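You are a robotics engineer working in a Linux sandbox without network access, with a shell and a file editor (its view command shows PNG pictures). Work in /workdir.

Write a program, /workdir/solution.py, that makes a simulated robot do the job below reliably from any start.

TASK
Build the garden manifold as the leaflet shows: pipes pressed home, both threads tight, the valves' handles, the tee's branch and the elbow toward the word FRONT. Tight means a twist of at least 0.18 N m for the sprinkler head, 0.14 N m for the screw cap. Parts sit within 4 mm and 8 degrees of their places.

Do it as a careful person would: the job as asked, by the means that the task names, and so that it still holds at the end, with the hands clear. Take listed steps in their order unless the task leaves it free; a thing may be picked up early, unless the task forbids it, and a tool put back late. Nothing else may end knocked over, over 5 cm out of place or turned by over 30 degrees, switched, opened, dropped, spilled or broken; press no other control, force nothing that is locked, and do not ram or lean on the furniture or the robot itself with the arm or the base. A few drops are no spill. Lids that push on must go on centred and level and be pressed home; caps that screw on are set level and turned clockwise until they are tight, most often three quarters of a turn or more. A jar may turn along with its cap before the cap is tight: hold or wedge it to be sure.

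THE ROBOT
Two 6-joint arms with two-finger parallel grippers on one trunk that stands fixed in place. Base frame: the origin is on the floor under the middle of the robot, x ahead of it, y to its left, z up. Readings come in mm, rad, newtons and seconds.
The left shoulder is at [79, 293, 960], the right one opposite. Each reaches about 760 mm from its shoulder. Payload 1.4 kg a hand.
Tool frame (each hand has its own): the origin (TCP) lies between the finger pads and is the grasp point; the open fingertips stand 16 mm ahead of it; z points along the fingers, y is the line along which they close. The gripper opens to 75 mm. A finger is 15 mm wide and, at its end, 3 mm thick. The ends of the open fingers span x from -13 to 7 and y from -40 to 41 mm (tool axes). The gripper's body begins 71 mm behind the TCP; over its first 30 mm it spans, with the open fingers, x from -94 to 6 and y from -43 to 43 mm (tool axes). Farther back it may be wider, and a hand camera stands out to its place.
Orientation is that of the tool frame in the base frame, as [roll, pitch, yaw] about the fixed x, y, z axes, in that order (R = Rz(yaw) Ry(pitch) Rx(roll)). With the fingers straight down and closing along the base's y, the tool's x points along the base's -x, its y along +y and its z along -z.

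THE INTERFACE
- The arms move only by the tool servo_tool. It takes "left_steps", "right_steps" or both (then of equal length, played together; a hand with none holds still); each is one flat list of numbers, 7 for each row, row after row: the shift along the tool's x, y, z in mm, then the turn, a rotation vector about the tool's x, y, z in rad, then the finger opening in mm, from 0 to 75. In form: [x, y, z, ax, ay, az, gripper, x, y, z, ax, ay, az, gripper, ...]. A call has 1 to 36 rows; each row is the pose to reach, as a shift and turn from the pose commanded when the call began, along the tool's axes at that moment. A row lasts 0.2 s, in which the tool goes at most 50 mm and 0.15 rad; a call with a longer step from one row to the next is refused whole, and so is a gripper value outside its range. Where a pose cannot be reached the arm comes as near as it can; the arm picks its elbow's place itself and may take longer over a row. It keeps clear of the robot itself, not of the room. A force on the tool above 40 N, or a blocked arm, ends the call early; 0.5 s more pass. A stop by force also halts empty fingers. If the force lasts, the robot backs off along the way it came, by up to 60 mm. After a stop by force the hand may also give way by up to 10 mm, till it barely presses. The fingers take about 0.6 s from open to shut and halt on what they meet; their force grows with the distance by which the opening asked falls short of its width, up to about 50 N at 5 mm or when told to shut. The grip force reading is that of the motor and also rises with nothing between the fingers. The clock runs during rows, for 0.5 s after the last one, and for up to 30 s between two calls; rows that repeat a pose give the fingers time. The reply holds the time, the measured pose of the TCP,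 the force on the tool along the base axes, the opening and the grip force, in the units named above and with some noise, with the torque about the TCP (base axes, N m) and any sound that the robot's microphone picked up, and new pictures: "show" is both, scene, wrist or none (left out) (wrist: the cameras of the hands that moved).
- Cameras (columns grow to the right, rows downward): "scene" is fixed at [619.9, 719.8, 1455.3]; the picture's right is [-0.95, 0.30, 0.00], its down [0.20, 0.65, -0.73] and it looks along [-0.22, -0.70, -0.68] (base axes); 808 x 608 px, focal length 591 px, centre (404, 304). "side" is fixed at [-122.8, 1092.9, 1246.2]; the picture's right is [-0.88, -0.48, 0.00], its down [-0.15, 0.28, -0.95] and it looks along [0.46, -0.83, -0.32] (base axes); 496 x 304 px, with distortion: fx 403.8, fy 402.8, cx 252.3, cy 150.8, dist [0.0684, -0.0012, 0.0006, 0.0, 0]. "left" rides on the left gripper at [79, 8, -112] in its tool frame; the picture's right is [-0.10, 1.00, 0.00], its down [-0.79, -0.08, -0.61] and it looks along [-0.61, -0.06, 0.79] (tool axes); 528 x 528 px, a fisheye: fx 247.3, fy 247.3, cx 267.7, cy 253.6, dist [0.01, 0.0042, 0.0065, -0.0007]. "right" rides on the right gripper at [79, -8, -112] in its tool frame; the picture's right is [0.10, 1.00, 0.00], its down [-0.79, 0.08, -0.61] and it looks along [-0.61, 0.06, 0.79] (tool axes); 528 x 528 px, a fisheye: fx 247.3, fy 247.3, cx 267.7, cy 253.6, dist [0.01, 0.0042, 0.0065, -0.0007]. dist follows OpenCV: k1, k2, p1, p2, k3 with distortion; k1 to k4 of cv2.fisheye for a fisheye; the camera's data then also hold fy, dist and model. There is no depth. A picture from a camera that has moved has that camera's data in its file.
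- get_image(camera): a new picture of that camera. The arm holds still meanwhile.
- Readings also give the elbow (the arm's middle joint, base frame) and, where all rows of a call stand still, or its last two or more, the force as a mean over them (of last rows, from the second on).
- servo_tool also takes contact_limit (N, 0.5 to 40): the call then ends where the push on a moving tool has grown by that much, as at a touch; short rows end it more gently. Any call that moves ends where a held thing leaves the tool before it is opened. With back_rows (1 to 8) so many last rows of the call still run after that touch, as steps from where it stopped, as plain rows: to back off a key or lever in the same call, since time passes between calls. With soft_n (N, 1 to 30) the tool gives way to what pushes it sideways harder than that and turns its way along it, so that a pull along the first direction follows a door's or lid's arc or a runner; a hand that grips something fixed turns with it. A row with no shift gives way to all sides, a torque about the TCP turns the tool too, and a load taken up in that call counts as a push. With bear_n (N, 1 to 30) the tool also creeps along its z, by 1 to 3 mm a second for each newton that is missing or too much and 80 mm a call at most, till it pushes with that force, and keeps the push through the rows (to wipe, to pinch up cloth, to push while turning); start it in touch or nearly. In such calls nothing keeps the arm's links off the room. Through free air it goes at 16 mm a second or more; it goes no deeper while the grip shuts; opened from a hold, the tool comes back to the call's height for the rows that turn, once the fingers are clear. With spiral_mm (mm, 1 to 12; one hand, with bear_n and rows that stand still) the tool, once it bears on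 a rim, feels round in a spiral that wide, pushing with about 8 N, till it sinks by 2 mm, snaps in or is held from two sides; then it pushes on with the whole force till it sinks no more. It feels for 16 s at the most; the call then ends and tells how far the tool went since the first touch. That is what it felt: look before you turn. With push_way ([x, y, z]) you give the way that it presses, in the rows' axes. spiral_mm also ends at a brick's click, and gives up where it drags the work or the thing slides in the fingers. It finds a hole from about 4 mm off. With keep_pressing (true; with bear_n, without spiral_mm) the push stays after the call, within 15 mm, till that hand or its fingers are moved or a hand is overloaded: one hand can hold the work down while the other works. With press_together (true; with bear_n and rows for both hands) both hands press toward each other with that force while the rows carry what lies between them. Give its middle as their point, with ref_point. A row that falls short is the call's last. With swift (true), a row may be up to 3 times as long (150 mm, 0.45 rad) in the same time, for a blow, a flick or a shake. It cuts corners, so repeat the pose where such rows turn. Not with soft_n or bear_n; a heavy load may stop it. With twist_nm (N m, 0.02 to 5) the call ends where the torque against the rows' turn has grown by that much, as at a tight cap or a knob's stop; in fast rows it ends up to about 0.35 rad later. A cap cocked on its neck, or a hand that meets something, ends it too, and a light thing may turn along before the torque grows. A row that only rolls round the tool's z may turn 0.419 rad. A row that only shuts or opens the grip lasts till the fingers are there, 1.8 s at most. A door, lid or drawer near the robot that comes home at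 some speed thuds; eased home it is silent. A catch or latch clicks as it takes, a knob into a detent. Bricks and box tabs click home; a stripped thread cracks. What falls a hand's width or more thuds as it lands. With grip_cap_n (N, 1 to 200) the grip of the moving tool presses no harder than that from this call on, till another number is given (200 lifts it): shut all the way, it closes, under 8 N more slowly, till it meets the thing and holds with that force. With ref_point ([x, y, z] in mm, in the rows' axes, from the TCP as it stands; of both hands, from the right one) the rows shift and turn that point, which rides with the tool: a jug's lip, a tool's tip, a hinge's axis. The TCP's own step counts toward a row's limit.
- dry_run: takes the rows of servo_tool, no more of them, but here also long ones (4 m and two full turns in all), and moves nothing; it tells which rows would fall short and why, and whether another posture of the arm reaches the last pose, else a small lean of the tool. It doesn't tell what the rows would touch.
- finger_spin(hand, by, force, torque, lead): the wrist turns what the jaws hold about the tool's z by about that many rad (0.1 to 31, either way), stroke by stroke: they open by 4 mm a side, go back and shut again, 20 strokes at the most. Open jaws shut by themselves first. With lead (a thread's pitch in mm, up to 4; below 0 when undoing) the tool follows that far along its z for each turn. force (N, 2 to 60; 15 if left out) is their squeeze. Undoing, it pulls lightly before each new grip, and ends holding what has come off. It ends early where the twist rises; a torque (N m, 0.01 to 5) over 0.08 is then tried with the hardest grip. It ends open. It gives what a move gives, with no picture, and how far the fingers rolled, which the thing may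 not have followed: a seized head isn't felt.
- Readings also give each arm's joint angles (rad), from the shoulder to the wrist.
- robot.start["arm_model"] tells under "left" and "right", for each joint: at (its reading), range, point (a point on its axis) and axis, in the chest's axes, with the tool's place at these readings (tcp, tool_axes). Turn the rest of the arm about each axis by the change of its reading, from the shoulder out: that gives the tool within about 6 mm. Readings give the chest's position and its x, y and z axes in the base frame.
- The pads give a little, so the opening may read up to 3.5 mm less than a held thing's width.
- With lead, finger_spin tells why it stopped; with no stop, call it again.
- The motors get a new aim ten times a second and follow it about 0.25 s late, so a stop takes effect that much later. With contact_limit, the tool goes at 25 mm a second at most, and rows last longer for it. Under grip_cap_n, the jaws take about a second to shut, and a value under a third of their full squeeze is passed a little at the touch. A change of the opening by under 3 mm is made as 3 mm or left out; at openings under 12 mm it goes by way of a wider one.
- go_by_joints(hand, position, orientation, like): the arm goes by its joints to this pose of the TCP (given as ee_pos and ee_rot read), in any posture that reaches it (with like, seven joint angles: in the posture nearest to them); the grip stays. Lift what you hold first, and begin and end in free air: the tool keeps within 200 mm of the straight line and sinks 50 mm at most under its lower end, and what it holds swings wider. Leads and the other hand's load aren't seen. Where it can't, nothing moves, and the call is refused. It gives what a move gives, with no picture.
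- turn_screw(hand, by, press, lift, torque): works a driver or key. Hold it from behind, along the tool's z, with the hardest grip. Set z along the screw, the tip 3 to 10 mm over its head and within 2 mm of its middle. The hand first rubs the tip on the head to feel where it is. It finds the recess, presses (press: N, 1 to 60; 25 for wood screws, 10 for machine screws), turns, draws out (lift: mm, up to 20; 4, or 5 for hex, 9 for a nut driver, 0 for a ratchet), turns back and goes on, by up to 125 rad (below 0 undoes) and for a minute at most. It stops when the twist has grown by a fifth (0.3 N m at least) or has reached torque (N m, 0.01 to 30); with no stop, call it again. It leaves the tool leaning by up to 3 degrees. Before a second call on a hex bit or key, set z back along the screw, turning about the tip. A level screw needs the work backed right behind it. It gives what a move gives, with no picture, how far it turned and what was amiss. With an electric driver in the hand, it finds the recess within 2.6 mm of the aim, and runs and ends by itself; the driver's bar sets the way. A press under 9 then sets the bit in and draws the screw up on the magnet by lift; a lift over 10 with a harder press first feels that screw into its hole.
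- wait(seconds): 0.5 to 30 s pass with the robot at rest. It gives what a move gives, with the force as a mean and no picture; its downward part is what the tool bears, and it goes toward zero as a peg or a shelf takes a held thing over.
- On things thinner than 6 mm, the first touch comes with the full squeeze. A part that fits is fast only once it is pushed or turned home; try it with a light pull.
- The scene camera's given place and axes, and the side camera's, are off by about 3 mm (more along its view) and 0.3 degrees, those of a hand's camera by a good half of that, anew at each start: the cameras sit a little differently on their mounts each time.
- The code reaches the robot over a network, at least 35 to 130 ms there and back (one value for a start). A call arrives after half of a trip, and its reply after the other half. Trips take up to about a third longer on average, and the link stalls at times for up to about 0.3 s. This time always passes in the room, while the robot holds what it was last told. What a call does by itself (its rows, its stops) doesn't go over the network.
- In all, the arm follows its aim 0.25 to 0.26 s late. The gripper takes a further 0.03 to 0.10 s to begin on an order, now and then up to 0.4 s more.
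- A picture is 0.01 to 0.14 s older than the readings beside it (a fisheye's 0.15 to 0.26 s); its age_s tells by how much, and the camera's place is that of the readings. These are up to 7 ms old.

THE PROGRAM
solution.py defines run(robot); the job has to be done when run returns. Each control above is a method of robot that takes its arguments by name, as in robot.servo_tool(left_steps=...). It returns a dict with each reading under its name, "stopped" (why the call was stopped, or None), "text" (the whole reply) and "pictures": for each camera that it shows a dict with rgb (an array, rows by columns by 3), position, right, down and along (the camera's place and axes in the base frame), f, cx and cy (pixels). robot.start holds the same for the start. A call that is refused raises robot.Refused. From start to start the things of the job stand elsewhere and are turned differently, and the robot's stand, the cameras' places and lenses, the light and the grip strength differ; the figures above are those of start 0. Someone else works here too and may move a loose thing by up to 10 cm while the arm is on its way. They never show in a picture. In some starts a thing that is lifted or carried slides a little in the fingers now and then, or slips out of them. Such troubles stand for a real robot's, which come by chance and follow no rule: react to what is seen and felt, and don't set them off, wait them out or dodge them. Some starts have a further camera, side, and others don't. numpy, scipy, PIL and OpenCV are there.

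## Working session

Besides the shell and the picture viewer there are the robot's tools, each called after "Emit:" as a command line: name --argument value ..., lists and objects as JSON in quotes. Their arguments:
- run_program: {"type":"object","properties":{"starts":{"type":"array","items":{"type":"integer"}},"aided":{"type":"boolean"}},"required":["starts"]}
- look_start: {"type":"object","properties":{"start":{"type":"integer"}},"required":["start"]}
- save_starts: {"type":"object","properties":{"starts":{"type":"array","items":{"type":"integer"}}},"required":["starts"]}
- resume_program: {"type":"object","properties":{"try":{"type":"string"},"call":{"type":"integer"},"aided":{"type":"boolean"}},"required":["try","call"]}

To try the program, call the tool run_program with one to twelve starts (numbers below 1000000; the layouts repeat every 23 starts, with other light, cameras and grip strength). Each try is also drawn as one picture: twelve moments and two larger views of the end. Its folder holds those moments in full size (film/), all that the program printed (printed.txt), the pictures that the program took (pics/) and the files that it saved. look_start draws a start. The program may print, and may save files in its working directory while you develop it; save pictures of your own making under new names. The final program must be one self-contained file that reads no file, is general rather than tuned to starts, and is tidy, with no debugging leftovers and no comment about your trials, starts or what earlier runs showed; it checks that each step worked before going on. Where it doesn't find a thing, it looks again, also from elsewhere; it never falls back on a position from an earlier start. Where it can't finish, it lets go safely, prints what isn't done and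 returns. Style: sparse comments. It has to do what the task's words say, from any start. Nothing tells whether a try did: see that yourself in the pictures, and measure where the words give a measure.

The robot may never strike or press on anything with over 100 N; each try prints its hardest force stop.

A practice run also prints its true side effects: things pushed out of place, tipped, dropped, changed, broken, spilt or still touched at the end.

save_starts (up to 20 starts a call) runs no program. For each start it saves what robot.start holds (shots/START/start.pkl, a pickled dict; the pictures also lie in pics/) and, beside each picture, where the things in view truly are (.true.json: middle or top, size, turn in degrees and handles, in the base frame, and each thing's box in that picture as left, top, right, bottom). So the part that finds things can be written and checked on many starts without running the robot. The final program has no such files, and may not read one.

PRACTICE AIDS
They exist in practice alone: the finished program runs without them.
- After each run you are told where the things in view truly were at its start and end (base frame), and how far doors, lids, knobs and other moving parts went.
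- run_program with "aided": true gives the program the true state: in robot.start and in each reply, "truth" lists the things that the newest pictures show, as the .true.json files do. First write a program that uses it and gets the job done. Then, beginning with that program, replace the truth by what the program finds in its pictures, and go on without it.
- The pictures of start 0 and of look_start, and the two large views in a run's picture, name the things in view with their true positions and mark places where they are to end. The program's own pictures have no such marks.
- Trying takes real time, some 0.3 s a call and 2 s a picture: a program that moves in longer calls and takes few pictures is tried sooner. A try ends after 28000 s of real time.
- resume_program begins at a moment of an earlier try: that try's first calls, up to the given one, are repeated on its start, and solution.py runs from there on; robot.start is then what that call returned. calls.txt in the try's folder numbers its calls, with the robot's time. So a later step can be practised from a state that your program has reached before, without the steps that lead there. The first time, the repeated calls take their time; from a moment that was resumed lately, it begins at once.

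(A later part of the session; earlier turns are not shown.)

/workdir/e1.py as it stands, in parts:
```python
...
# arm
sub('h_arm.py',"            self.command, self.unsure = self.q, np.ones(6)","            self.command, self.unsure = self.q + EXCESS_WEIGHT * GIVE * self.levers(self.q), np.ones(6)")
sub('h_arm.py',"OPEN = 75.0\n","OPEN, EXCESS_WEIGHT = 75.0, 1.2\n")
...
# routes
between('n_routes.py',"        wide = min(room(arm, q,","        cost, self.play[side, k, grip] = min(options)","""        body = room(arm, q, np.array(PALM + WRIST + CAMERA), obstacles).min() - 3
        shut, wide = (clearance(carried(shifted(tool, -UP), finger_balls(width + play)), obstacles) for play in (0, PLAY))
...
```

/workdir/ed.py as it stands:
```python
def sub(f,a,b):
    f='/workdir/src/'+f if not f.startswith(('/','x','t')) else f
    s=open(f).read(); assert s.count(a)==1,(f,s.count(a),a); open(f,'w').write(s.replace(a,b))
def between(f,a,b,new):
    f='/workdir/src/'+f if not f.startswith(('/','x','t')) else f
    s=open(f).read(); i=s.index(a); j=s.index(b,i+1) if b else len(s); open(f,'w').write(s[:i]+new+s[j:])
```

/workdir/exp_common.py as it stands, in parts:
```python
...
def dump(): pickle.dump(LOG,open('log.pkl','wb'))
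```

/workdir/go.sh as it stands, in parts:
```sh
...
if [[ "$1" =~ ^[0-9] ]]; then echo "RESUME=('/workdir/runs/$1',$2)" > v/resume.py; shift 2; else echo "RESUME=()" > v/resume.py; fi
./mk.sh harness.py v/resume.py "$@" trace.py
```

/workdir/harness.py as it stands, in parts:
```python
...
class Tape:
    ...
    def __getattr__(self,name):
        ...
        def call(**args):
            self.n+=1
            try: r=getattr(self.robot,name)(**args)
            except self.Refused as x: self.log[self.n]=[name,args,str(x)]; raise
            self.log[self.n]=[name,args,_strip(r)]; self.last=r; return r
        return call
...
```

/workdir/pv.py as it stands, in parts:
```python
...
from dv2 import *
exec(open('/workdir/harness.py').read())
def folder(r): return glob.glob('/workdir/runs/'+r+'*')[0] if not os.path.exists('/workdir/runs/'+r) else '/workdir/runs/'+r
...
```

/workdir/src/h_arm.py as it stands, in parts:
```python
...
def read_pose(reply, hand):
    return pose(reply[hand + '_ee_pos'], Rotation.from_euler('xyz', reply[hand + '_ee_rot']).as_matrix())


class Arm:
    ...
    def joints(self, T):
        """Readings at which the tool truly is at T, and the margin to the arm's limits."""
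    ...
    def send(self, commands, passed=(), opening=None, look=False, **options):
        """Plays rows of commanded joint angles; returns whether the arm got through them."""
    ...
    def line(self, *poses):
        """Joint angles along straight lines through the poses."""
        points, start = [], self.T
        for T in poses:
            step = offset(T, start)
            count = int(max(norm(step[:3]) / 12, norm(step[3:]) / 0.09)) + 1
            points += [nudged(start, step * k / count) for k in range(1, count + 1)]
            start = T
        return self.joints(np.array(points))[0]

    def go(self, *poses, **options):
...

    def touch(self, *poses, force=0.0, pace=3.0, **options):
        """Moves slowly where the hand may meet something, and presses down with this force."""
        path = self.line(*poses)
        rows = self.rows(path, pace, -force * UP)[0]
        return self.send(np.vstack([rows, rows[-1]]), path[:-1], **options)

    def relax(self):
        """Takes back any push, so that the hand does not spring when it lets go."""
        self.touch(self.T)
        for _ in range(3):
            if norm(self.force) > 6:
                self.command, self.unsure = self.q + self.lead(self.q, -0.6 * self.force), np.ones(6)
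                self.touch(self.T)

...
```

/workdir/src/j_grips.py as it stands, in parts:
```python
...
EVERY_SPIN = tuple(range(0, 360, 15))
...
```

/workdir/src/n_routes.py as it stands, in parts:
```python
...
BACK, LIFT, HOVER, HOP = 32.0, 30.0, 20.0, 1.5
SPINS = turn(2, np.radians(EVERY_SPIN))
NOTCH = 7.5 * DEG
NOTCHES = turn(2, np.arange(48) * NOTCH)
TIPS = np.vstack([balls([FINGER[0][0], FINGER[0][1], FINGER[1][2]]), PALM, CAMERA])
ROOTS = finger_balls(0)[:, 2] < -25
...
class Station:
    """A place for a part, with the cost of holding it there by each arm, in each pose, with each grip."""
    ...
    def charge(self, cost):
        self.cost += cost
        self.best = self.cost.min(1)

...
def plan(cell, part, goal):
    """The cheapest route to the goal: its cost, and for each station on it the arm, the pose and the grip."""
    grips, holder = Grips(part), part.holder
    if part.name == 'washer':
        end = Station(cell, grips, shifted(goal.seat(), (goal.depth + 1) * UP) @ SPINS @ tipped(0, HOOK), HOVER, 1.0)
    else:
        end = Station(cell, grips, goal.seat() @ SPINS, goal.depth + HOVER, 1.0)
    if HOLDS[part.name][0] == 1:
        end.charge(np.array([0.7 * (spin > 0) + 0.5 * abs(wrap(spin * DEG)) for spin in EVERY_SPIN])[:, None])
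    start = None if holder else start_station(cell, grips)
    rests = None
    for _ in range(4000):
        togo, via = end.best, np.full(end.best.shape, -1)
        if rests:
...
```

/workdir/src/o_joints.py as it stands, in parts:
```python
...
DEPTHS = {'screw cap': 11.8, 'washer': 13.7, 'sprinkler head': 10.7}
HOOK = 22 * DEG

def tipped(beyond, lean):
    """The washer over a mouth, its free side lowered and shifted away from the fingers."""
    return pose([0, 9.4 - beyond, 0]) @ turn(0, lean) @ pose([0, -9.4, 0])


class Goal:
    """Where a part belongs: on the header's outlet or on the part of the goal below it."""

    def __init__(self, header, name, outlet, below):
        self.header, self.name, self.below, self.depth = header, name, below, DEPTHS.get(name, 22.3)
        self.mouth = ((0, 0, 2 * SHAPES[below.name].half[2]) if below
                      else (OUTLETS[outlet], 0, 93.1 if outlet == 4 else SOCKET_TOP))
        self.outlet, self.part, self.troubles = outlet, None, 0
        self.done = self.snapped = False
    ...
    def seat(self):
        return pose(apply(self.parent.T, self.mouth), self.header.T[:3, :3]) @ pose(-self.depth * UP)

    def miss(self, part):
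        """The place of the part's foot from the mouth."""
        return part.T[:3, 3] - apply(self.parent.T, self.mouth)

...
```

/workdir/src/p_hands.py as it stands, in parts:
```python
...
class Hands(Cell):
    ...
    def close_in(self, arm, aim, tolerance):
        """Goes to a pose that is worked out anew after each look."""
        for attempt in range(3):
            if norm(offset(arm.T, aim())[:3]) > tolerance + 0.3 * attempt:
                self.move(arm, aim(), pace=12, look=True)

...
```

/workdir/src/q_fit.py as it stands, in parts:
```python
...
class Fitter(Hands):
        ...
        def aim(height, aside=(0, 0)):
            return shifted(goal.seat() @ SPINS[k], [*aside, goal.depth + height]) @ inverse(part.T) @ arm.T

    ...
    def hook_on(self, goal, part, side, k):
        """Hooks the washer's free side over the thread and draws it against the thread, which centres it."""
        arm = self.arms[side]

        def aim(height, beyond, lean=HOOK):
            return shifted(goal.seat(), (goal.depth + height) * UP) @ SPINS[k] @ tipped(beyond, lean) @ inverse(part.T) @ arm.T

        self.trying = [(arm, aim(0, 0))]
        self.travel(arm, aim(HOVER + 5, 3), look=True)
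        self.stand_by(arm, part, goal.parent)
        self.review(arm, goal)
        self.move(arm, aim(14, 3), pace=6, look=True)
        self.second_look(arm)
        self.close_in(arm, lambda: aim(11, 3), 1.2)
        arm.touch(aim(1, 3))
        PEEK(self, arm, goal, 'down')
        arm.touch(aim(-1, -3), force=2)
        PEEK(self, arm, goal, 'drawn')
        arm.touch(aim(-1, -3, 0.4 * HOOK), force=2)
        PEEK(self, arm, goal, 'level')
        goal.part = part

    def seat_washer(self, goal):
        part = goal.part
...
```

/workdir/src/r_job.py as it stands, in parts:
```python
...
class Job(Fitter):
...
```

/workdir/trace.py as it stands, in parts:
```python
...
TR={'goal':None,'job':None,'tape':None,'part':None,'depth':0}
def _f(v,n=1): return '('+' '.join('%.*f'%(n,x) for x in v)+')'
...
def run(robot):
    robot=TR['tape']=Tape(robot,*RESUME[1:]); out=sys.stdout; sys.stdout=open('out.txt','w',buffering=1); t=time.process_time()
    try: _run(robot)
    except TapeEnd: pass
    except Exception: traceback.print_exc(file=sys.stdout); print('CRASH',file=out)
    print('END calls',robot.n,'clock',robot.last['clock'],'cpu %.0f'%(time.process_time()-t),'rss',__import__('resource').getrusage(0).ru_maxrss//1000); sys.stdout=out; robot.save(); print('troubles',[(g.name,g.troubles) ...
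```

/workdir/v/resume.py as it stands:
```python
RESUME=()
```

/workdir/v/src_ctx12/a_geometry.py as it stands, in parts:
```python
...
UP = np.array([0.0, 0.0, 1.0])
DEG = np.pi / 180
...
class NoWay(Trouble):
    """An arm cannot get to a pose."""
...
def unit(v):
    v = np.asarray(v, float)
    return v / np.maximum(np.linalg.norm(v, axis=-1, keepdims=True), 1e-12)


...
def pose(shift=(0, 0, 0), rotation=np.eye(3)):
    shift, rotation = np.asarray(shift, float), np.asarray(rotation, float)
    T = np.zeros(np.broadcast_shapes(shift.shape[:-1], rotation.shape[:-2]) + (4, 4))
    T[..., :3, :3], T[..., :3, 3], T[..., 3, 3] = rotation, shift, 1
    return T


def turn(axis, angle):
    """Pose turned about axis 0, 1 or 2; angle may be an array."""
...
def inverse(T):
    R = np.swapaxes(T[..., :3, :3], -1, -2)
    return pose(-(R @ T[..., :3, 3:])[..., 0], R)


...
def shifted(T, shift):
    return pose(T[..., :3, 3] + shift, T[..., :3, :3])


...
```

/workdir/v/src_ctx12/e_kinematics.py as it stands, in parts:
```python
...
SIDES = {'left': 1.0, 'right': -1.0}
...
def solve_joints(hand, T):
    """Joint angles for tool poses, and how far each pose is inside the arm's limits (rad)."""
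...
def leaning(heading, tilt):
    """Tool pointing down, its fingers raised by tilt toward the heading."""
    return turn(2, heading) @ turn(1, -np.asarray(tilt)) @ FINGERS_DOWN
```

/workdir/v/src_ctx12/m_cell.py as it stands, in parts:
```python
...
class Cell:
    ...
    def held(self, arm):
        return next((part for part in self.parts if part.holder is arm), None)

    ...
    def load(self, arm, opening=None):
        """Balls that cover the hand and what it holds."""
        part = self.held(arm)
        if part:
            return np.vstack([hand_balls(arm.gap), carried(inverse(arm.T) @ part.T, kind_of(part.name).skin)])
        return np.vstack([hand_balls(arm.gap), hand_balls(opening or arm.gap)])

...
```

```bash
cd /workdir; cat > e.py <<'EOF'
from ed import *
sub('h_arm.py','''        return self.joints(np.array(points))[0]
''','''        q, margins = self.joints(np.array(points))
        if margins.min() < min(-0.12, margins[0] - 0.02):
            raise NoWay('out of reach of the %s arm' % self.hand)
        return q
''')
between('h_arm.py',"    def touch(","    def relax",'''    def touch(self, *poses, force=0.0, pull=0.0, pace=3.0):
        """Moves slowly where the hand may meet something, pressing down with the force and pulling aside."""
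        path = self.line(*poses)
        rows = self.rows(path, pace, pull - force * UP)[0]
        return self.send(np.vstack([rows, rows[-1]]), path[:-1])

''')
sub('n_routes.py',"""        end = Station(cell, grips, shifted(goal.seat(), (goal.depth + 1) * UP) @ SPINS @ tipped(0, HOOK), HOVER, 1.0)
""","""        end, level = (Station(cell, grips, goal.over_mouth(1, 0, lean), HOVER, 0.3) for lean in (HOOK, RELEASE))
        end.charge(level.cost / 2)
""")
between('o_joints.py',"HOOK = 22","class Goal","HOOK, RELEASE = 20 * DEG, 9 * DEG\n\n\n")
sub('o_joints.py',"    def miss(self, part):",'''    def over_mouth(self, height, beyond, lean):
        """The washer's poses over the mouth, its free side lowered and shifted away from the fingers."""
        return self.seat() @ SPINS @ pose([0, 9.4 - beyond, self.depth + height]) @ turn(0, lean) @ pose([0, -9.4, 0])

    def miss(self, part):''')
sub('o_joints.py',"class Goal:","SPINS = turn(2, np.radians(EVERY_SPIN))\n\n\nclass Goal:") if 0 else None
sub('q_fit.py',"shifted(goal.seat(), (goal.depth + height) * UP) @ SPINS[k] @ tipped(beyond, lean) @ inverse","goal.over_mouth(height, beyond, lean)[k] @ inverse")
between('q_fit.py',"        self.close_in(arm, lambda: aim(11, 3), 1.2)","        goal.part = part\n\n    def seat_washer","""        self.close_in(arm, lambda: aim(11, 3), 1.5)
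        toward = (goal.seat() @ SPINS[k])[:3, 1]
        arm.touch(aim(2, 3))
        PEEK(self, arm, goal, 'down')
        arm.touch(aim(0, -2), pull=2 * toward)
        PEEK(self, arm, goal, 'drawn')
        arm.touch(aim(-1, -2), force=1.5, pull=2 * toward)
        PEEK(self, arm, goal, 'press')
        arm.touch(aim(-1, -2, RELEASE), force=1.5, pull=1.5 * toward)
        PEEK(self, arm, goal, 'level')
        arm.relax()
        PEEK(self, arm, goal, 'relax')
""")
sub('trace.py',"    robot=TR['tape']=Tape(robot,*RESUME[1:]); out","    if 'SPECIAL' in globals() and SPECIAL(robot): return\n    robot=TR['tape']=Tape(robot,*RESUME[1:]); out")
sub('/workdir/harness.py',"self.last=r; return r","self.last={**self.last,**r} if name!='dry_run' else self.last; return r")
EOF
python e.py; grep -n "\.touch(" src/*.py | grep -v "force\|pace" | wc -l; grep -n "touch(.*look" src/*.py
cat > v/wash.py <<'EOF'
PINCH=0
LEAFLET=[('long pipe',0),('adaptor',0),('washer',0)]
Job.inspect=lambda s,o:None
def PEEK(job,arm,goal,tag):
    eye=job.watcher or arm
    r=eye.robot.get_image(camera=eye.hand); T={t['name']:t for t in r.get('truth') or []}
    w,h,a=T.get('rubber washer'),T.get('manifold header'),T.get('threaded adaptor')
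    if not w or not a: print('PEEK',tag,'not shown'); return
    d=np.array(w['centre'])-np.array(a['centre'])-23.2*UP; u=unit((goal.part or job.held(arm)).T[:3,1]*[1,1,0]) if tag not in('open','up') else TR['u']; TR['u']=u
    print('PEEK',tag,'beyond %.1f aside %.1f z %.1f tilt %s'%(-d@u,np.cross(u,d)[2],d[2],w['tilt']),'adaptor',a['centre'],a['tilt'],'gap %.1f'%arm.gap,'F',_f([arm.force@u,np.cross(u,arm.force)[2],arm.force[2]]))
EOF
cat > v/guard.py <<'EOF'
def SPECIAL(robot):
    try: os.close(os.open('/workdir/v/lock',os.O_CREAT|os.O_EXCL))
    except OSError: return False
    rng=np.random.default_rng(0); T0={h:read_pose(robot.start,h) for h in SIDES}; out=[]; t0=time.time()
    def ok(h,T): return solve_joints(h,T)[1]>0.05
    def rows(h,Ts,gap):
        s=inverse(T0[h])@np.array(Ts); return np.round(np.c_[s[:,:3,3],Rotation.from_matrix(s[:,:3,:3]).as_rotvec(),[gap]*len(s)],5).ravel().tolist()
    while len(out)<900 and time.time()-t0<900:
        a,b=rng.permutation(list(SIDES)); sa=SIDES[a]
        if len(out)%3<2:
            P=np.array([rng.uniform(400,570),sa*rng.uniform(70,290),910])
            A=pose(P-30*UP)@leaning(rng.uniform(-np.pi,np.pi),rng.uniform(60,115)*DEG*rng.choice([-1,1]))@pose([0,0,-7])
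            if rng.random()<0.4: a,b=b,a
            tilt=rng.uniform(10,90)*DEG*rng.choice([-1,1,1]); hs=np.arange(0,360,3)*DEG; B=pose(P+5*UP)@leaning(hs,tilt)@pose([0,0,-7]); good=ok(b,B)
            if not ok(a,A) or good.sum()<6: continue
            k=np.flatnonzero(good&~np.roll(good,1))
            if not len(k): continue
            idx=[k[0]]
            while good[(idx[-1]+1)%120]: idx.append((idx[-1]+1)%120)
            B=B[idx]
            if SIDES[b]>0: B=B[::-1]
            if rng.random()<0.5: B=B[::-1]
            B=B[:32]; gaps=26,47
        else:
            P=np.array([rng.uniform(280,560),rng.uniform(-330,330),rng.uniform(800,1000)])
            A=pose(P)@leaning(np.arctan2(P[1]-300*sa,P[0]-60)+rng.uniform(-1,1),rng.uniform(0,1.4))
            Q=P+rng.normal(size=3)*60; Bq=pose(Q)@leaning(np.arctan2(Q[1]+300*sa,Q[0]-60)+rng.uniform(-1,1),rng.uniform(0,1.4)); d=unit(rng.normal(size=3)*0.6+[0,-sa,0.2])
            B=shifted(Bq,np.linspace(220,0,32)[:,None]*d); gaps=50,50
            if not ok(a,A) or not ok(b,B).all(): continue
        park=pose([270,450*SIDES[b],1030])@leaning(0,10*DEG); mid=pose([380,300*SIDES[a],1000])@leaning(0,40*DEG)
        TA=[mid,A]+[A]*(len(B)+1); TB=[park,park,B[0]@pose([0,0,-40])]+list(B)
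        try: r=robot.dry_run(**{a+'_steps':rows(a,TA,gaps[0]),b+'_steps':rows(b,TB,gaps[1])})
        except robot.Refused as e: r={'text':'REFUSED '+str(e)}
        out.append((a,b,np.array(TA),np.array(TB),gaps,r['text'],{k:v for k,v in r.items() if k not in('text','truth','pictures')}))
        if len(out)%50==0: pickle.dump(out,open('/workdir/v/guard.pkl','wb'))
    pickle.dump(out,open('/workdir/v/guard.pkl','wb')); return True
EOF
rm -f v/lock; ./go.sh v/wash.py v/guard.py
```

```text
8
```

Emit:
run_program --starts '[115,117,119,120,122,124,126]' --aided true

```text
start 115: the program ran to its end; ended at 395 s after 122 calls; force stops 0; side effects: none; picture: runs/031_start115/film.png
truly, at the start (base frame, mm): manifold header middle [564.0, 48.0, 767.0], turned -90.0 degrees; threaded adaptor middle [486.0, -223.0, 752.0], turned -66.0 degrees; rubber washer middle [427.0, -256.0, 738.0], turned -90.0 degrees; blue-handled stop valve middle [602.0, -256.0, 768.0], turned -90.0 degrees; red-handled stop valve middle [602.0, -311.0, 768.0], turned -90.0 degrees; banded tee middle [611.0, -382.0, 768.0], turned 145.0 degrees; hose tail middle [519.0, -283.0, 756.0], turned -90.0 degrees; spout elbow middle [504.0, -338.0, 756.0], turned -90.0 degrees; stop end middle [465.0, -448.0, 733.0], turned 1.0 degrees; long pipe middle [594.0, 411.0, 786.0], turned -92.0 degrees; short pipe middle [531.0, 412.0, 769.0], turned -92.0 degrees; short pipe middle [480.0, 337.0, 740.0], turned 29.0 degrees; long pipe middle [559.0, 348.0, 786.0], turned -92.0 degrees; sprinkler head middle [427.0, -311.0, 751.0], turned -90.0 degrees; screw cap middle [521.0, -427.0, 736.0], turned 167.0 degrees; stub pipe middle [405.0, 416.0, 760.0], turned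 -92.0 degrees
truly, at the end (base frame, mm): manifold header middle [563.0, 49.0, 767.0], turned -90.0 degrees; threaded adaptor middle [564.0, 219.0, 885.0], turned -25.0 degrees; rubber washer middle [563.0, 219.0, 896.0], turned -90.0 degrees; blue-handled stop valve middle [602.0, -256.0, 768.0], turned -90.0 degrees; red-handled stop valve middle [602.0, -311.0, 768.0], turned -90.0 degrees; banded tee middle [611.0, -383.0, 768.0], turned 145.0 degrees; hose tail middle [519.0, -284.0, 756.0], turned -90.0 degrees; spout elbow middle [505.0, -339.0, 756.0], turned -90.0 degrees; stop end middle [465.0, -448.0, 733.0], turned 1.0 degrees; long pipe middle [593.0, 411.0, 786.0], turned -91.0 degrees; short pipe middle [530.0, 413.0, 769.0], turned -91.0 degrees; short pipe middle [480.0, 337.0, 740.0], turned 29.0 degrees; long pipe middle [563.0, 219.0, 828.0], turned -93.0 degrees; sprinkler head middle [427.0, -312.0, 751.0], turned -90.0 degrees; screw cap middle [522.0, -428.0, 736.0], turned 167.0 degrees; stub pipe middle [405.0, 416.0, 760.0], turned -91.0 degrees
troubles [] skipped None open []

start 117: the program ran to its end; ended at 343 s after 115 calls; force stops 0; side effects: none; picture: runs/031_start117/film.png
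truly, at the start (base frame, mm): manifold header middle [464.0, -95.0, 767.0], turned -92.0 degrees; threaded adaptor middle [355.0, -353.0, 752.0], turned -12.0 degrees; rubber washer middle [327.0, -405.0, 738.0], turned -90.0 degrees; blue-handled stop valve middle [502.0, -405.0, 768.0], turned -90.0 degrees; red-handled stop valve middle [502.0, -460.0, 768.0], turned -90.0 degrees; banded tee middle [498.0, -516.0, 768.0], turned -90.0 degrees; hose tail middle [446.0, -445.0, 756.0], turned 11.0 degrees; spout elbow middle [404.0, -488.0, 756.0], turned -90.0 degrees; stop end middle [491.0, -594.0, 733.0], turned 3.0 degrees; long pipe middle [499.0, 262.0, 786.0], turned -89.0 degrees; short pipe middle [436.0, 260.0, 769.0], turned -89.0 degrees; short pipe middle [405.0, 195.0, 769.0], turned -89.0 degrees; long pipe middle [468.0, 197.0, 786.0], turned -89.0 degrees; sprinkler head middle [342.0, -458.0, 744.0], turned -95.0 degrees; screw cap middle [296.0, -507.0, 738.0], turned -38.0 degrees; stub pipe middle [310.0, 257.0, 760.0], turned -89.0 degrees
truly, at the end (base frame, mm): manifold header middle [464.0, -95.0, 767.0], turned -92.0 degrees; threaded adaptor middle [471.0, 75.0, 885.0], turned 79.0 degrees; rubber washer middle [471.0, 75.0, 904.0], turned -16.0 degrees; blue-handled stop valve middle [502.0, -405.0, 768.0], turned -90.0 degrees; red-handled stop valve middle [502.0, -460.0, 768.0], turned -90.0 degrees; banded tee middle [498.0, -515.0, 768.0], turned -90.0 degrees; hose tail middle [446.0, -445.0, 756.0], turned 11.0 degrees; spout elbow middle [404.0, -488.0, 756.0], turned -90.0 degrees; stop end middle [491.0, -594.0, 733.0], turned 3.0 degrees; long pipe middle [499.0, 262.0, 786.0], turned -89.0 degrees; short pipe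 middle [436.0, 260.0, 769.0], turned -89.0 degrees; short pipe middle [405.0, 195.0, 769.0], turned -89.0 degrees; long pipe middle [471.0, 75.0, 828.0], turned -98.0 degrees; sprinkler head middle [345.0, -458.0, 744.0], turned -59.0 degrees; screw cap middle [296.0, -507.0, 738.0], turned -38.0 degrees; stub pipe middle [310.0, 257.0, 760.0], turned -89.0 degrees
troubles [] skipped None open []

start 119: the program ran to its end; ended at 81 s after 900 calls; force stops 0; side effects: none; picture: runs/031_start119/film.png
truly, at the start (base frame, mm): manifold header middle [533.0, 53.0, 767.0], turned -91.0 degrees; threaded adaptor middle [420.0, -157.0, 743.0], turned -44.0 degrees; rubber washer middle [427.0, -256.0, 738.0], turned -90.0 degrees; blue-handled stop valve middle [602.0, -256.0, 768.0], turned -90.0 degrees; red-handled stop valve middle [602.0, -311.0, 768.0], turned -90.0 degrees; banded tee middle [598.0, -366.0, 768.0], turned -90.0 degrees; hose tail middle [478.0, -236.0, 756.0], turned 126.0 degrees; spout elbow middle [504.0, -338.0, 756.0], turned -90.0 degrees; stop end middle [379.0, -444.0, 733.0], turned 150.0 degrees; long pipe middle [611.0, 418.0, 786.0], turned -90.0 degrees; short pipe middle [548.0, 418.0, 769.0], turned -90.0 degrees; short pipe middle [515.0, 355.0, 769.0], turned -90.0 degrees; long pipe middle [578.0, 354.0, 786.0], turned -90.0 degrees; sprinkler head middle [427.0, -311.0, 751.0], turned -90.0 degrees; screw cap middle [438.0, -380.0, 738.0], turned -179.0 degrees; stub pipe middle [422.0, 419.0, 760.0], turned -90.0 degrees
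truly, at the end (base frame, mm): manifold header middle [533.0, 53.0, 767.0], turned -91.0 degrees; threaded adaptor middle [420.0, -157.0, 743.0], turned -44.0 degrees; rubber washer middle [427.0, -256.0, 738.0], turned -90.0 degrees; blue-handled stop valve middle [602.0, -256.0, 768.0], turned -90.0 degrees; red-handled stop valve middle [602.0, -311.0, 768.0], turned -90.0 degrees; banded tee middle [598.0, -366.0, 768.0], turned -90.0 degrees; hose tail middle [478.0, -236.0, 756.0], turned 126.0 degrees; spout elbow middle [504.0, -338.0, 756.0], turned -90.0 degrees; stop end middle [379.0, -444.0, 733.0], turned 150.0 degrees; long pipe middle [611.0, 418.0, 786.0], turned -90.0 degrees; short pipe middle [548.0, 418.0, 769.0], turned -90.0 degrees; short pipe middle [515.0, 355.0, 769.0], turned -90.0 degrees; long pipe middle [578.0, 354.0, 786.0], turned -90.0 degrees; sprinkler head middle [427.0, -311.0, 751.0], turned -90.0 degrees; screw cap middle [438.0, -380.0, 738.0], turned -179.0 degrees; stub pipe middle [422.0, 419.0, 760.0], turned -90.0 degrees

start 120: the program ran to its end; ended at 376 s after 127 calls; force stops 0; side effects: none; picture: runs/031_start120/film.png
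truly, at the start (base frame, mm): manifold header middle [410.0, -53.0, 767.0], turned 110.0 degrees; threaded adaptor middle [419.0, -328.0, 752.0], turned -90.0 degrees; rubber washer middle [327.0, -356.0, 738.0], turned -90.0 degrees; blue-handled stop valve middle [521.0, -343.0, 768.0], turned -67.0 degrees; red-handled stop valve middle [502.0, -411.0, 768.0], turned -90.0 degrees; banded tee middle [498.0, -466.0, 768.0], turned -90.0 degrees; hose tail middle [419.0, -383.0, 756.0], turned -90.0 degrees; spout elbow middle [404.0, -438.0, 756.0], turned -90.0 degrees; stop end middle [360.0, -513.0, 744.0], turned -134.0 degrees; long pipe middle [529.0, 327.0, 786.0], turned -81.0 degrees; short pipe middle [466.0, 316.0, 769.0], turned -81.0 degrees; short pipe middle [458.0, 224.0, 740.0], turned 80.0 degrees; long pipe middle [507.0, 258.0, 786.0], turned -81.0 degrees; sprinkler head middle [327.0, -411.0, 751.0], turned -90.0 degrees; screw cap middle [437.0, -526.0, 737.0], turned -29.0 degrees; stub pipe middle [342.0, 296.0, 760.0], turned -81.0 degrees
truly, at the end (base frame, mm): manifold header middle [410.0, -53.0, 767.0], turned 110.0 degrees; threaded adaptor middle [467.0, -213.0, 885.0], turned -131.0 degrees; rubber washer middle [467.0, -213.0, 896.0], turned -93.0 degrees; blue-handled stop valve middle [521.0, -343.0, 768.0], turned -67.0 degrees; red-handled stop valve middle [502.0, -411.0, 768.0], turned -90.0 degrees; banded tee middle [498.0, -466.0, 768.0], turned -90.0 degrees; hose tail middle [419.0, -383.0, 756.0], turned -90.0 degrees; spout elbow middle [404.0, -438.0, 756.0], turned -90.0 degrees; stop end middle [360.0, -513.0, 744.0], turned -134.0 degrees; long pipe middle [467.0, -213.0, 828.0], turned -165.0 degrees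; short pipe middle [482.0, 236.0, 769.0], turned -117.0 degrees; short pipe middle [431.0, 137.0, 731.0], turned 60.0 degrees; long pipe middle [479.0, 166.0, 786.0], turned -121.0 degrees; sprinkler head middle [327.0, -410.0, 751.0], turned -90.0 degrees; screw cap middle [437.0, -526.0, 737.0], turned -29.0 degrees; stub pipe middle [371.0, 296.0, 760.0], turned -115.0 degrees
troubles [('long pipe', 1)] skipped None open []

start 122: the program ran to its end; ended at 571 s after 160 calls; force stops 1, the hardest at 78 N; side effects: nozzle washer on the floor; picture: runs/031_start122/film.png
truly, at the start (base frame, mm): manifold header middle [441.0, 121.0, 767.0], turned -90.0 degrees; threaded adaptor middle [314.0, -100.0, 743.0], turned -88.0 degrees; rubber washer middle [327.0, -206.0, 738.0], turned -90.0 degrees; blue-handled stop valve middle [502.0, -206.0, 768.0], turned -90.0 degrees; red-handled stop valve middle [502.0, -261.0, 768.0], turned -90.0 degrees; banded tee middle [498.0, -316.0, 768.0], turned -90.0 degrees; hose tail middle [419.0, -233.0, 756.0], turned -90.0 degrees; spout elbow middle [404.0, -288.0, 756.0], turned -90.0 degrees; stop end middle [495.0, -386.0, 733.0], turned -176.0 degrees; long pipe middle [521.0, 471.0, 786.0], turned -91.0 degrees; short pipe middle [458.0, 473.0, 769.0], turned -91.0 degrees; short pipe middle [423.0, 410.0, 769.0], turned -91.0 degrees; long pipe middle [486.0, 408.0, 786.0], turned -91.0 degrees; sprinkler head middle [327.0, -261.0, 751.0], turned -90.0 degrees; screw cap middle [328.0, -332.0, 738.0], turned -45.0 degrees; stub pipe middle [336.0, 440.0, 740.0], turned -53.0 degrees
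truly, at the end (base frame, mm): manifold header middle [441.0, 121.0, 767.0], turned -90.0 degrees; threaded adaptor middle [301.0, -243.0, 745.0], turned -41.0 degrees; rubber washer middle [-293.0, 991.0, 16.0], turned -43.0 degrees; blue-handled stop valve middle [502.0, -206.0, 768.0], turned -90.0 degrees; red-handled stop valve middle [502.0, -261.0, 768.0], turned -90.0 degrees; banded tee middle [498.0, -316.0, 768.0], turned -90.0 degrees; hose tail middle [419.0, -233.0, 756.0], turned -90.0 degrees; spout elbow middle [404.0, -288.0, 756.0], turned -90.0 degrees; stop end middle [495.0, -386.0, 733.0], turned -176.0 degrees; long pipe middle [521.0, 471.0, 786.0], turned -91.0 degrees; short pipe middle [458.0, 473.0, 769.0], turned -91.0 degrees; short pipe middle [423.0, 410.0, 769.0], turned -91.0 degrees; long pipe middle [441.0, 291.0, 828.0], turned -70.0 degrees; sprinkler head middle [328.0, -269.0, 751.0], turned -91.0 degrees; screw cap middle [328.0, -332.0, 738.0], turned -45.0 degrees; stub pipe middle [337.0, 438.0, 740.0], turned -67.0 degrees
troubles [('washer', 2)] skipped None open []

start 124: the program ran to its end; ended at 389 s after 120 calls; force stops 0; side effects: none; picture: runs/031_start124/film.png
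truly, at the start (base frame, mm): manifold header middle [499.0, -37.0, 767.0], turned -93.0 degrees; threaded adaptor middle [438.0, -327.0, 752.0], turned -46.0 degrees; rubber washer middle [377.0, -356.0, 738.0], turned -90.0 degrees; blue-handled stop valve middle [552.0, -356.0, 768.0], turned -90.0 degrees; red-handled stop valve middle [552.0, -411.0, 768.0], turned -90.0 degrees; banded tee middle [548.0, -466.0, 768.0], turned -90.0 degrees; hose tail middle [469.0, -383.0, 756.0], turned -90.0 degrees; spout elbow middle [454.0, -438.0, 756.0], turned -90.0 degrees; stop end middle [325.0, -291.0, 734.0], turned -124.0 degrees; long pipe middle [559.0, 312.0, 786.0], turned -90.0 degrees; short pipe middle [496.0, 312.0, 769.0], turned -90.0 degrees; short pipe middle [463.0, 248.0, 769.0], turned -90.0 degrees; long pipe middle [526.0, 248.0, 786.0], turned -90.0 degrees; sprinkler head middle [377.0, -411.0, 751.0], turned -90.0 degrees; screw cap middle [391.0, -492.0, 738.0], turned 29.0 degrees; stub pipe middle [370.0, 312.0, 760.0], turned -90.0 degrees
truly, at the end (base frame, mm): manifold header middle [499.0, -37.0, 767.0], turned -93.0 degrees; threaded adaptor middle [507.0, 133.0, 885.0], turned 11.0 degrees; rubber washer middle [507.0, 133.0, 896.0], turned -23.0 degrees; blue-handled stop valve middle [552.0, -356.0, 768.0], turned -90.0 degrees; red-handled stop valve middle [552.0, -411.0, 768.0], turned -90.0 degrees; banded tee middle [548.0, -466.0, 768.0], turned -90.0 degrees; hose tail middle [469.0, -383.0, 756.0], turned -90.0 degrees; spout elbow middle [454.0, -438.0, 756.0], turned -90.0 degrees; stop end middle [325.0, -291.0, 734.0], turned -124.0 degrees; long pipe middle [559.0, 312.0, 786.0], turned -90.0 degrees; short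 pipe middle [496.0, 312.0, 769.0], turned -90.0 degrees; short pipe middle [463.0, 248.0, 769.0], turned -90.0 degrees; long pipe middle [507.0, 133.0, 828.0], turned -84.0 degrees; sprinkler head middle [377.0, -411.0, 751.0], turned -90.0 degrees; screw cap middle [391.0, -492.0, 738.0], turned 29.0 degrees; stub pipe middle [370.0, 312.0, 760.0], turned -90.0 degrees
troubles [] skipped None open []

start 126: the program ran to its end; ended at 2823 s after 554 calls; force stops 0; side effects: none; picture: runs/031_start126/film.png
truly, at the start (base frame, mm): manifold header middle [573.0, 5.0, 767.0], turned -88.0 degrees; threaded adaptor middle [473.0, -206.0, 743.0], turned 11.0 degrees; rubber washer middle [427.0, -306.0, 738.0], turned -90.0 degrees; blue-handled stop valve middle [602.0, -306.0, 768.0], turned -90.0 degrees; red-handled stop valve middle [602.0, -361.0, 768.0], turned -90.0 degrees; banded tee middle [598.0, -416.0, 768.0], turned -90.0 degrees; hose tail middle [519.0, -333.0, 756.0], turned -90.0 degrees; spout elbow middle [504.0, -388.0, 756.0], turned -90.0 degrees; stop end middle [519.0, -443.0, 744.0], turned -90.0 degrees; long pipe middle [614.0, 362.0, 786.0], turned -94.0 degrees; short pipe middle [551.0, 367.0, 769.0], turned -94.0 degrees; short pipe middle [534.0, 300.0, 740.0], turned 99.0 degrees; long pipe middle [577.0, 301.0, 786.0], turned -94.0 degrees; sprinkler head middle [435.0, -375.0, 744.0], turned 15.0 degrees; screw cap middle [460.0, -451.0, 738.0], turned -130.0 degrees; stub pipe middle [425.0, 375.0, 760.0], turned -94.0 degrees
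truly, at the end (base frame, mm): manifold header middle [573.0, 5.0, 767.0], turned -88.0 degrees; threaded adaptor middle [567.0, 175.0, 885.0], turned 17.0 degrees; rubber washer middle [414.0, -308.0, 744.0], turned -143.0 degrees; blue-handled stop valve middle [601.0, -308.0, 768.0], turned -89.0 degrees; red-handled stop valve middle [602.0, -363.0, 768.0], turned -89.0 degrees; banded tee middle [599.0, -418.0, 768.0], turned -89.0 degrees; hose tail middle [519.0, -337.0, 756.0], turned -89.0 degrees; spout elbow middle [504.0, -393.0, 756.0], turned -87.0 degrees; stop end middle [520.0, -447.0, 744.0], turned -89.0 degrees; long pipe middle [614.0, 363.0, 786.0], turned -94.0 degrees; short pipe middle [551.0, 367.0, 769.0], turned -94.0 degrees; short pipe middle [535.0, 299.0, 740.0], turned -20.0 degrees; long pipe middle [567.0, 175.0, 828.0], turned -79.0 degrees; sprinkler head middle [435.0, -379.0, 744.0], turned 34.0 degrees; screw cap middle [462.0, -456.0, 738.0], turned -129.0 degrees; stub pipe middle [425.0, 375.0, 760.0], turned -94.0 degrees
troubles [('washer', 12)] skipped None open ['washer']
```

```bash
cd /workdir; for d in runs/031*; do echo == $d; grep -E "PEEK|raised|TROUBLE|grab.*washer|set_down.*washer" $d/out.txt | cut -c1-150; done; python -c "
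import pickle
o=pickle.load(open('v/guard.pkl','rb')); print(len(o))
for x in o[:6]: print(x[0],x[5][:700]); print('--')
print(o[0][6])"
```

```text
== runs/031_start115
 >grab #89 t=336 washer L at(423 -253 736) axis(-0.0 0.0 1.0) tilt40 reach653 grip(-5 12 16) cost1.3 play16
PEEK down beyond 3.2 aside 0.2 z -0.2 tilt 20 adaptor [564.0, 218.0, 885.0] 0 gap 2.8 F (-0.2 0.1 0.3)
PEEK drawn beyond 0.0 aside 0.0 z 0.8 tilt 20 adaptor [564.0, 219.0, 885.0] 2 gap 2.8 F (-3.5 -2.6 0.5)
PEEK press beyond 0.0 aside 0.0 z -2.2 tilt 20 adaptor [564.0, 219.0, 885.0] 2 gap 2.8 F (-1.0 -0.3 1.5)
PEEK level beyond -1.0 aside 0.3 z -1.2 tilt 9 adaptor [564.0, 219.0, 885.0] 3 gap 2.8 F (-2.3 1.3 -0.1)
PEEK relax beyond -1.0 aside 0.3 z -1.2 tilt 9 adaptor [564.0, 219.0, 885.0] 3 gap 2.8 F (-0.9 1.0 1.1)
PEEK open beyond 0.3 aside 1.0 z -12.2 tilt 0 adaptor [564.0, 219.0, 885.0] 0 gap 9.7 F (0.5 0.3 0.5)
PEEK up beyond 0.3 aside 1.0 z -12.2 tilt 0 adaptor [564.0, 219.0, 885.0] 0 gap 9.7 F (0.5 -0.3 -0.8)
== runs/031_start117
 >grab #83 t=286 washer R at(324 -408 737) axis(-0.0 -0.0 1.0) tilt30 reach286 grip(-3 12 17) cost0.5 play16
PEEK down beyond 4.0 aside -1.3 z -0.2 tilt 20 adaptor [471.0, 75.0, 885.0] 0 gap 3.1 F (0.2 -2.1 1.0)
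PEEK drawn beyond 0.0 aside -0.0 z -0.2 tilt 19 adaptor [471.0, 75.0, 885.0] 2 gap 3.1 F (-4.0 2.3 0.7)
PEEK press beyond 0.0 aside -0.0 z -1.2 tilt 19 adaptor [471.0, 75.0, 885.0] 2 gap 3.1 F (-1.4 3.4 0.6)
PEEK level beyond -0.9 aside -0.5 z -0.2 tilt 8 adaptor [471.0, 75.0, 885.0] 2 gap 2.9 F (-1.6 3.0 2.0)
PEEK relax beyond -0.9 aside -0.5 z -0.2 tilt 8 adaptor [471.0, 75.0, 885.0] 2 gap 2.9 F (0.7 -0.1 1.5)
PEEK open beyond 0.0 aside -0.0 z -4.2 tilt 12 adaptor [471.0, 75.0, 885.0] 0 gap 9.9 F (-0.3 0.7 0.5)
PEEK up beyond 0.0 aside -0.0 z -4.2 tilt 12 adaptor [471.0, 75.0, 885.0] 0 gap 9.9 F (0.4 1.2 -0.7)
== runs/031_start119
== runs/031_start120
  (raised: the long pipe is not where it was)
!!TROUBLE reach_for 25 the long pipe is not where it was
 >grab #95 t=321 washer R at(327 -355 737) axis(0.0 -0.0 1.0) tilt6 reach273 grip(-0 12 17) cost0.4 play16
PEEK down beyond 4.0 aside -0.8 z 0.8 tilt 20 adaptor [467.0, -213.0, 885.0] 0 gap 5.0 F (0.7 -0.3 0.9)
PEEK drawn beyond 0.9 aside -0.4 z 0.8 tilt 20 adaptor [468.0, -213.0, 885.0] 1 gap 5.0 F (-3.9 1.0 -0.5)
PEEK press beyond 0.0 aside 0.0 z -1.2 tilt 19 adaptor [468.0, -213.0, 885.0] 1 gap 5.0 F (-1.7 0.8 2.8)
PEEK level beyond -0.9 aside 0.4 z 0.8 tilt 9 adaptor [468.0, -213.0, 885.0] 2 gap 5.0 F (-2.7 1.4 0.9)
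PEEK relax beyond -0.9 aside 0.4 z 0.8 tilt 9 adaptor [468.0, -213.0, 885.0] 2 gap 5.0 F (0.4 -0.4 0.7)
PEEK open beyond 0.0 aside 0.0 z -12.2 tilt 0 adaptor [467.0, -213.0, 885.0] 0 gap 12.1 F (0.1 0.4 -0.7)
PEEK up beyond 0.0 aside 0.0 z -12.2 tilt 0 adaptor [467.0, -213.0, 885.0] 0 gap 12.1 F (1.5 -1.3 0.6)
== runs/031_start122
 >grab #104 t=447 washer L at(324 -206 737) axis(0.0 -0.0 1.0) tilt22 reach565 grip(2 12 17) cost0.7 play16
!!TROUBLE reach_for 107 out of reach of the left arm
 >grab #108 t=464 washer L at(324 -207 737) axis(0.0 -0.1 1.0) tilt24 reach566 grip(-3 12 17) cost0.7 play16
  (raised: the fingers missed the washer)
!!TROUBLE grab 118 the fingers missed the washer
 >grab #126 t=508 washer L at(324 -200 737) axis(-0.0 0.1 1.0) tilt25 reach553 grip(-2 12 17) cost0.6 play16
PEEK down beyond -528.7 aside 146.5 z 140.8 tilt 19 adaptor [301.0, -243.0, 745.0] 90 gap 3.4 F (-0.1 0.2 0.7)
PEEK drawn beyond -541.1 aside 142.7 z 138.8 tilt 20 adaptor [301.0, -243.0, 745.0] 90 gap 3.4 F (0.3 0.6 0.3)
PEEK press beyond -540.4 aside 146.2 z 136.8 tilt 20 adaptor [301.0, -243.0, 745.0] 90 gap 3.4 F (-0.9 0.0 1.1)
PEEK level beyond -536.7 aside 146.8 z 133.8 tilt 9 adaptor [301.0, -243.0, 745.0] 90 gap 3.4 F (-0.8 1.2 -0.7)
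PEEK relax beyond -537.1 aside 145.4 z 133.8 tilt 9 adaptor [301.0, -243.0, 745.0] 90 gap 3.4 F (0.4 0.5 -0.3)
PEEK open beyond -642.3 aside 546.2 z -735.2 tilt 90 adaptor [301.0, -243.0, 745.0] 90 gap 10.3 F (-0.1 0.3 -0.7)
PEEK up beyond -754.5 aside 1011.9 z -752.2 tilt 90 adaptor [301.0, -243.0, 745.0] 90 gap 10.3 F (0.1 0.0 -0.6)
== runs/031_start124
 >grab #85 t=314 washer R at(377 -357 737) axis(-0.0 0.0 1.0) tilt45 reach323 grip(-6 12 15) cost1.0 play16
PEEK down beyond 4.0 aside -1.3 z 1.8 tilt 20 adaptor [508.0, 133.0, 885.0] 0 gap 3.2 F (-0.2 -0.4 1.0)
PEEK drawn beyond -0.4 aside -1.3 z 0.8 tilt 20 adaptor [507.0, 133.0, 885.0] 2 gap 3.2 F (-2.3 2.3 1.9)
PEEK press beyond -0.4 aside -1.3 z -2.2 tilt 20 adaptor [507.0, 133.0, 885.0] 2 gap 3.2 F (-2.2 1.7 2.8)
PEEK level beyond -0.4 aside -1.3 z -0.2 tilt 9 adaptor [507.0, 133.0, 885.0] 2 gap 3.2 F (-1.7 0.4 1.5)
PEEK relax beyond -0.9 aside -0.5 z -0.2 tilt 9 adaptor [507.0, 133.0, 885.0] 2 gap 3.2 F (0.5 -1.4 0.4)
PEEK open beyond -0.9 aside -0.5 z -12.2 tilt 1 adaptor [507.0, 133.0, 885.0] 1 gap 10.0 F (1.1 -2.2 0.9)
PEEK up beyond 0.0 aside -0.0 z -12.2 tilt 0 adaptor [507.0, 133.0, 885.0] 0 gap 10.0 F (-0.6 1.7 -1.3)
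== runs/031_start126
 >grab #85 t=302 washer R at(422 -303 736) axis(-0.0 0.0 1.0) tilt15 reach360 grip(-1 12 17) cost0.4 play16
  (raised: the fingers missed the washer)
!!TROUBLE grab 95 the fingers missed the washer
  (raised: no way to bring the washer to its place)
  (raised: the washer was not found)
!!TROUBLE seek 164 the washer was not found
  (raised: the washer was not found)
!!TROUBLE seek 211 the washer was not found
  (raised: the washer was not found)
!!TROUBLE seek 249 the washer was not found
  (raised: the washer was not found)
!!TROUBLE seek 288 the washer was not found
  (raised: the washer was not found)
!!TROUBLE seek 328 the washer was not found
  (raised: the washer was not found)
!!TROUBLE seek 374 the washer was not found
  (raised: the washer was not found)
!!TROUBLE seek 424 the washer was not found
  (raised: the washer was not found)
!!TROUBLE seek 464 the washer was not found
  (raised: the washer was not found)
!!TROUBLE seek 506 the washer was not found
  (raised: the washer was not found)
!!TROUBLE seek 552 the washer was not found
900
right left hand would fall short: row 3, 4, 5, 6 (row 3: joint 4 at its end (1 is at the shoulder); short by 12.0 mm and 0.035 rad; another posture of the arm reaches the last pose)
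--
right left hand would fall short: row 3, 4, 5, 6, 7, 8, 9, 10, 11, 12, 13, 14, 15, 16, 17, 18, 19, 20, 21, 22, 23 (row 3: the arm would meet the other arm; short by 94.0 mm and 0.227 rad; no clear posture reaches the last pose from here)
--
left right hand would fall short: row 22, 23, 24, 25, 26, 27, 28, 29, 30, 31, 32, 33, 34, 35 (row 22: the arm would meet the other arm; short by 4.0 mm and 0.0 rad; another posture of the arm reaches the last pose)
--
left right hand would fall short: row 3, 4, 5, 6, 7, 8, 9, 10, 11, 12, 13, 14, 15, 16, 17, 18, 19 (row 3: the arm would meet the other arm; short by 100.0 mm and 0.227 rad; no clear posture reaches the last pose from here; it does with the tool turned by [0.384, -0.175, 0.314] rad about the base axes)
--
left right hand would fall short: row 3, 4, 5, 6, 7, 8, 9, 10, 11, 12, 13, 14, 15, 16, 17, 18, 19, 20, 21, 22, 23, 24, 25, 26, 27, 28, 29, 30, 31, 32, 33, 34 (row 3: the arm would meet the other arm; short by 75.0 mm and 0.175 rad; another posture of the arm reaches the last pose)
--
left right hand would fall short: row 33, 34, 35 (row 33: the arm would meet the other arm; short by 7.0 mm and 0.0 rad; another posture of the arm reaches the last pose)
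--
{'stopped': None, 'left hand would fall short': 'row 3, 4, 5, 6 (row 3: joint 4 at its end (1 is at the shoulder); short by 12.0 mm and 0.035 rad; another posture of the arm reaches the last pose)'}grep: runs/031_start119/out.txt: No such file or directory
```

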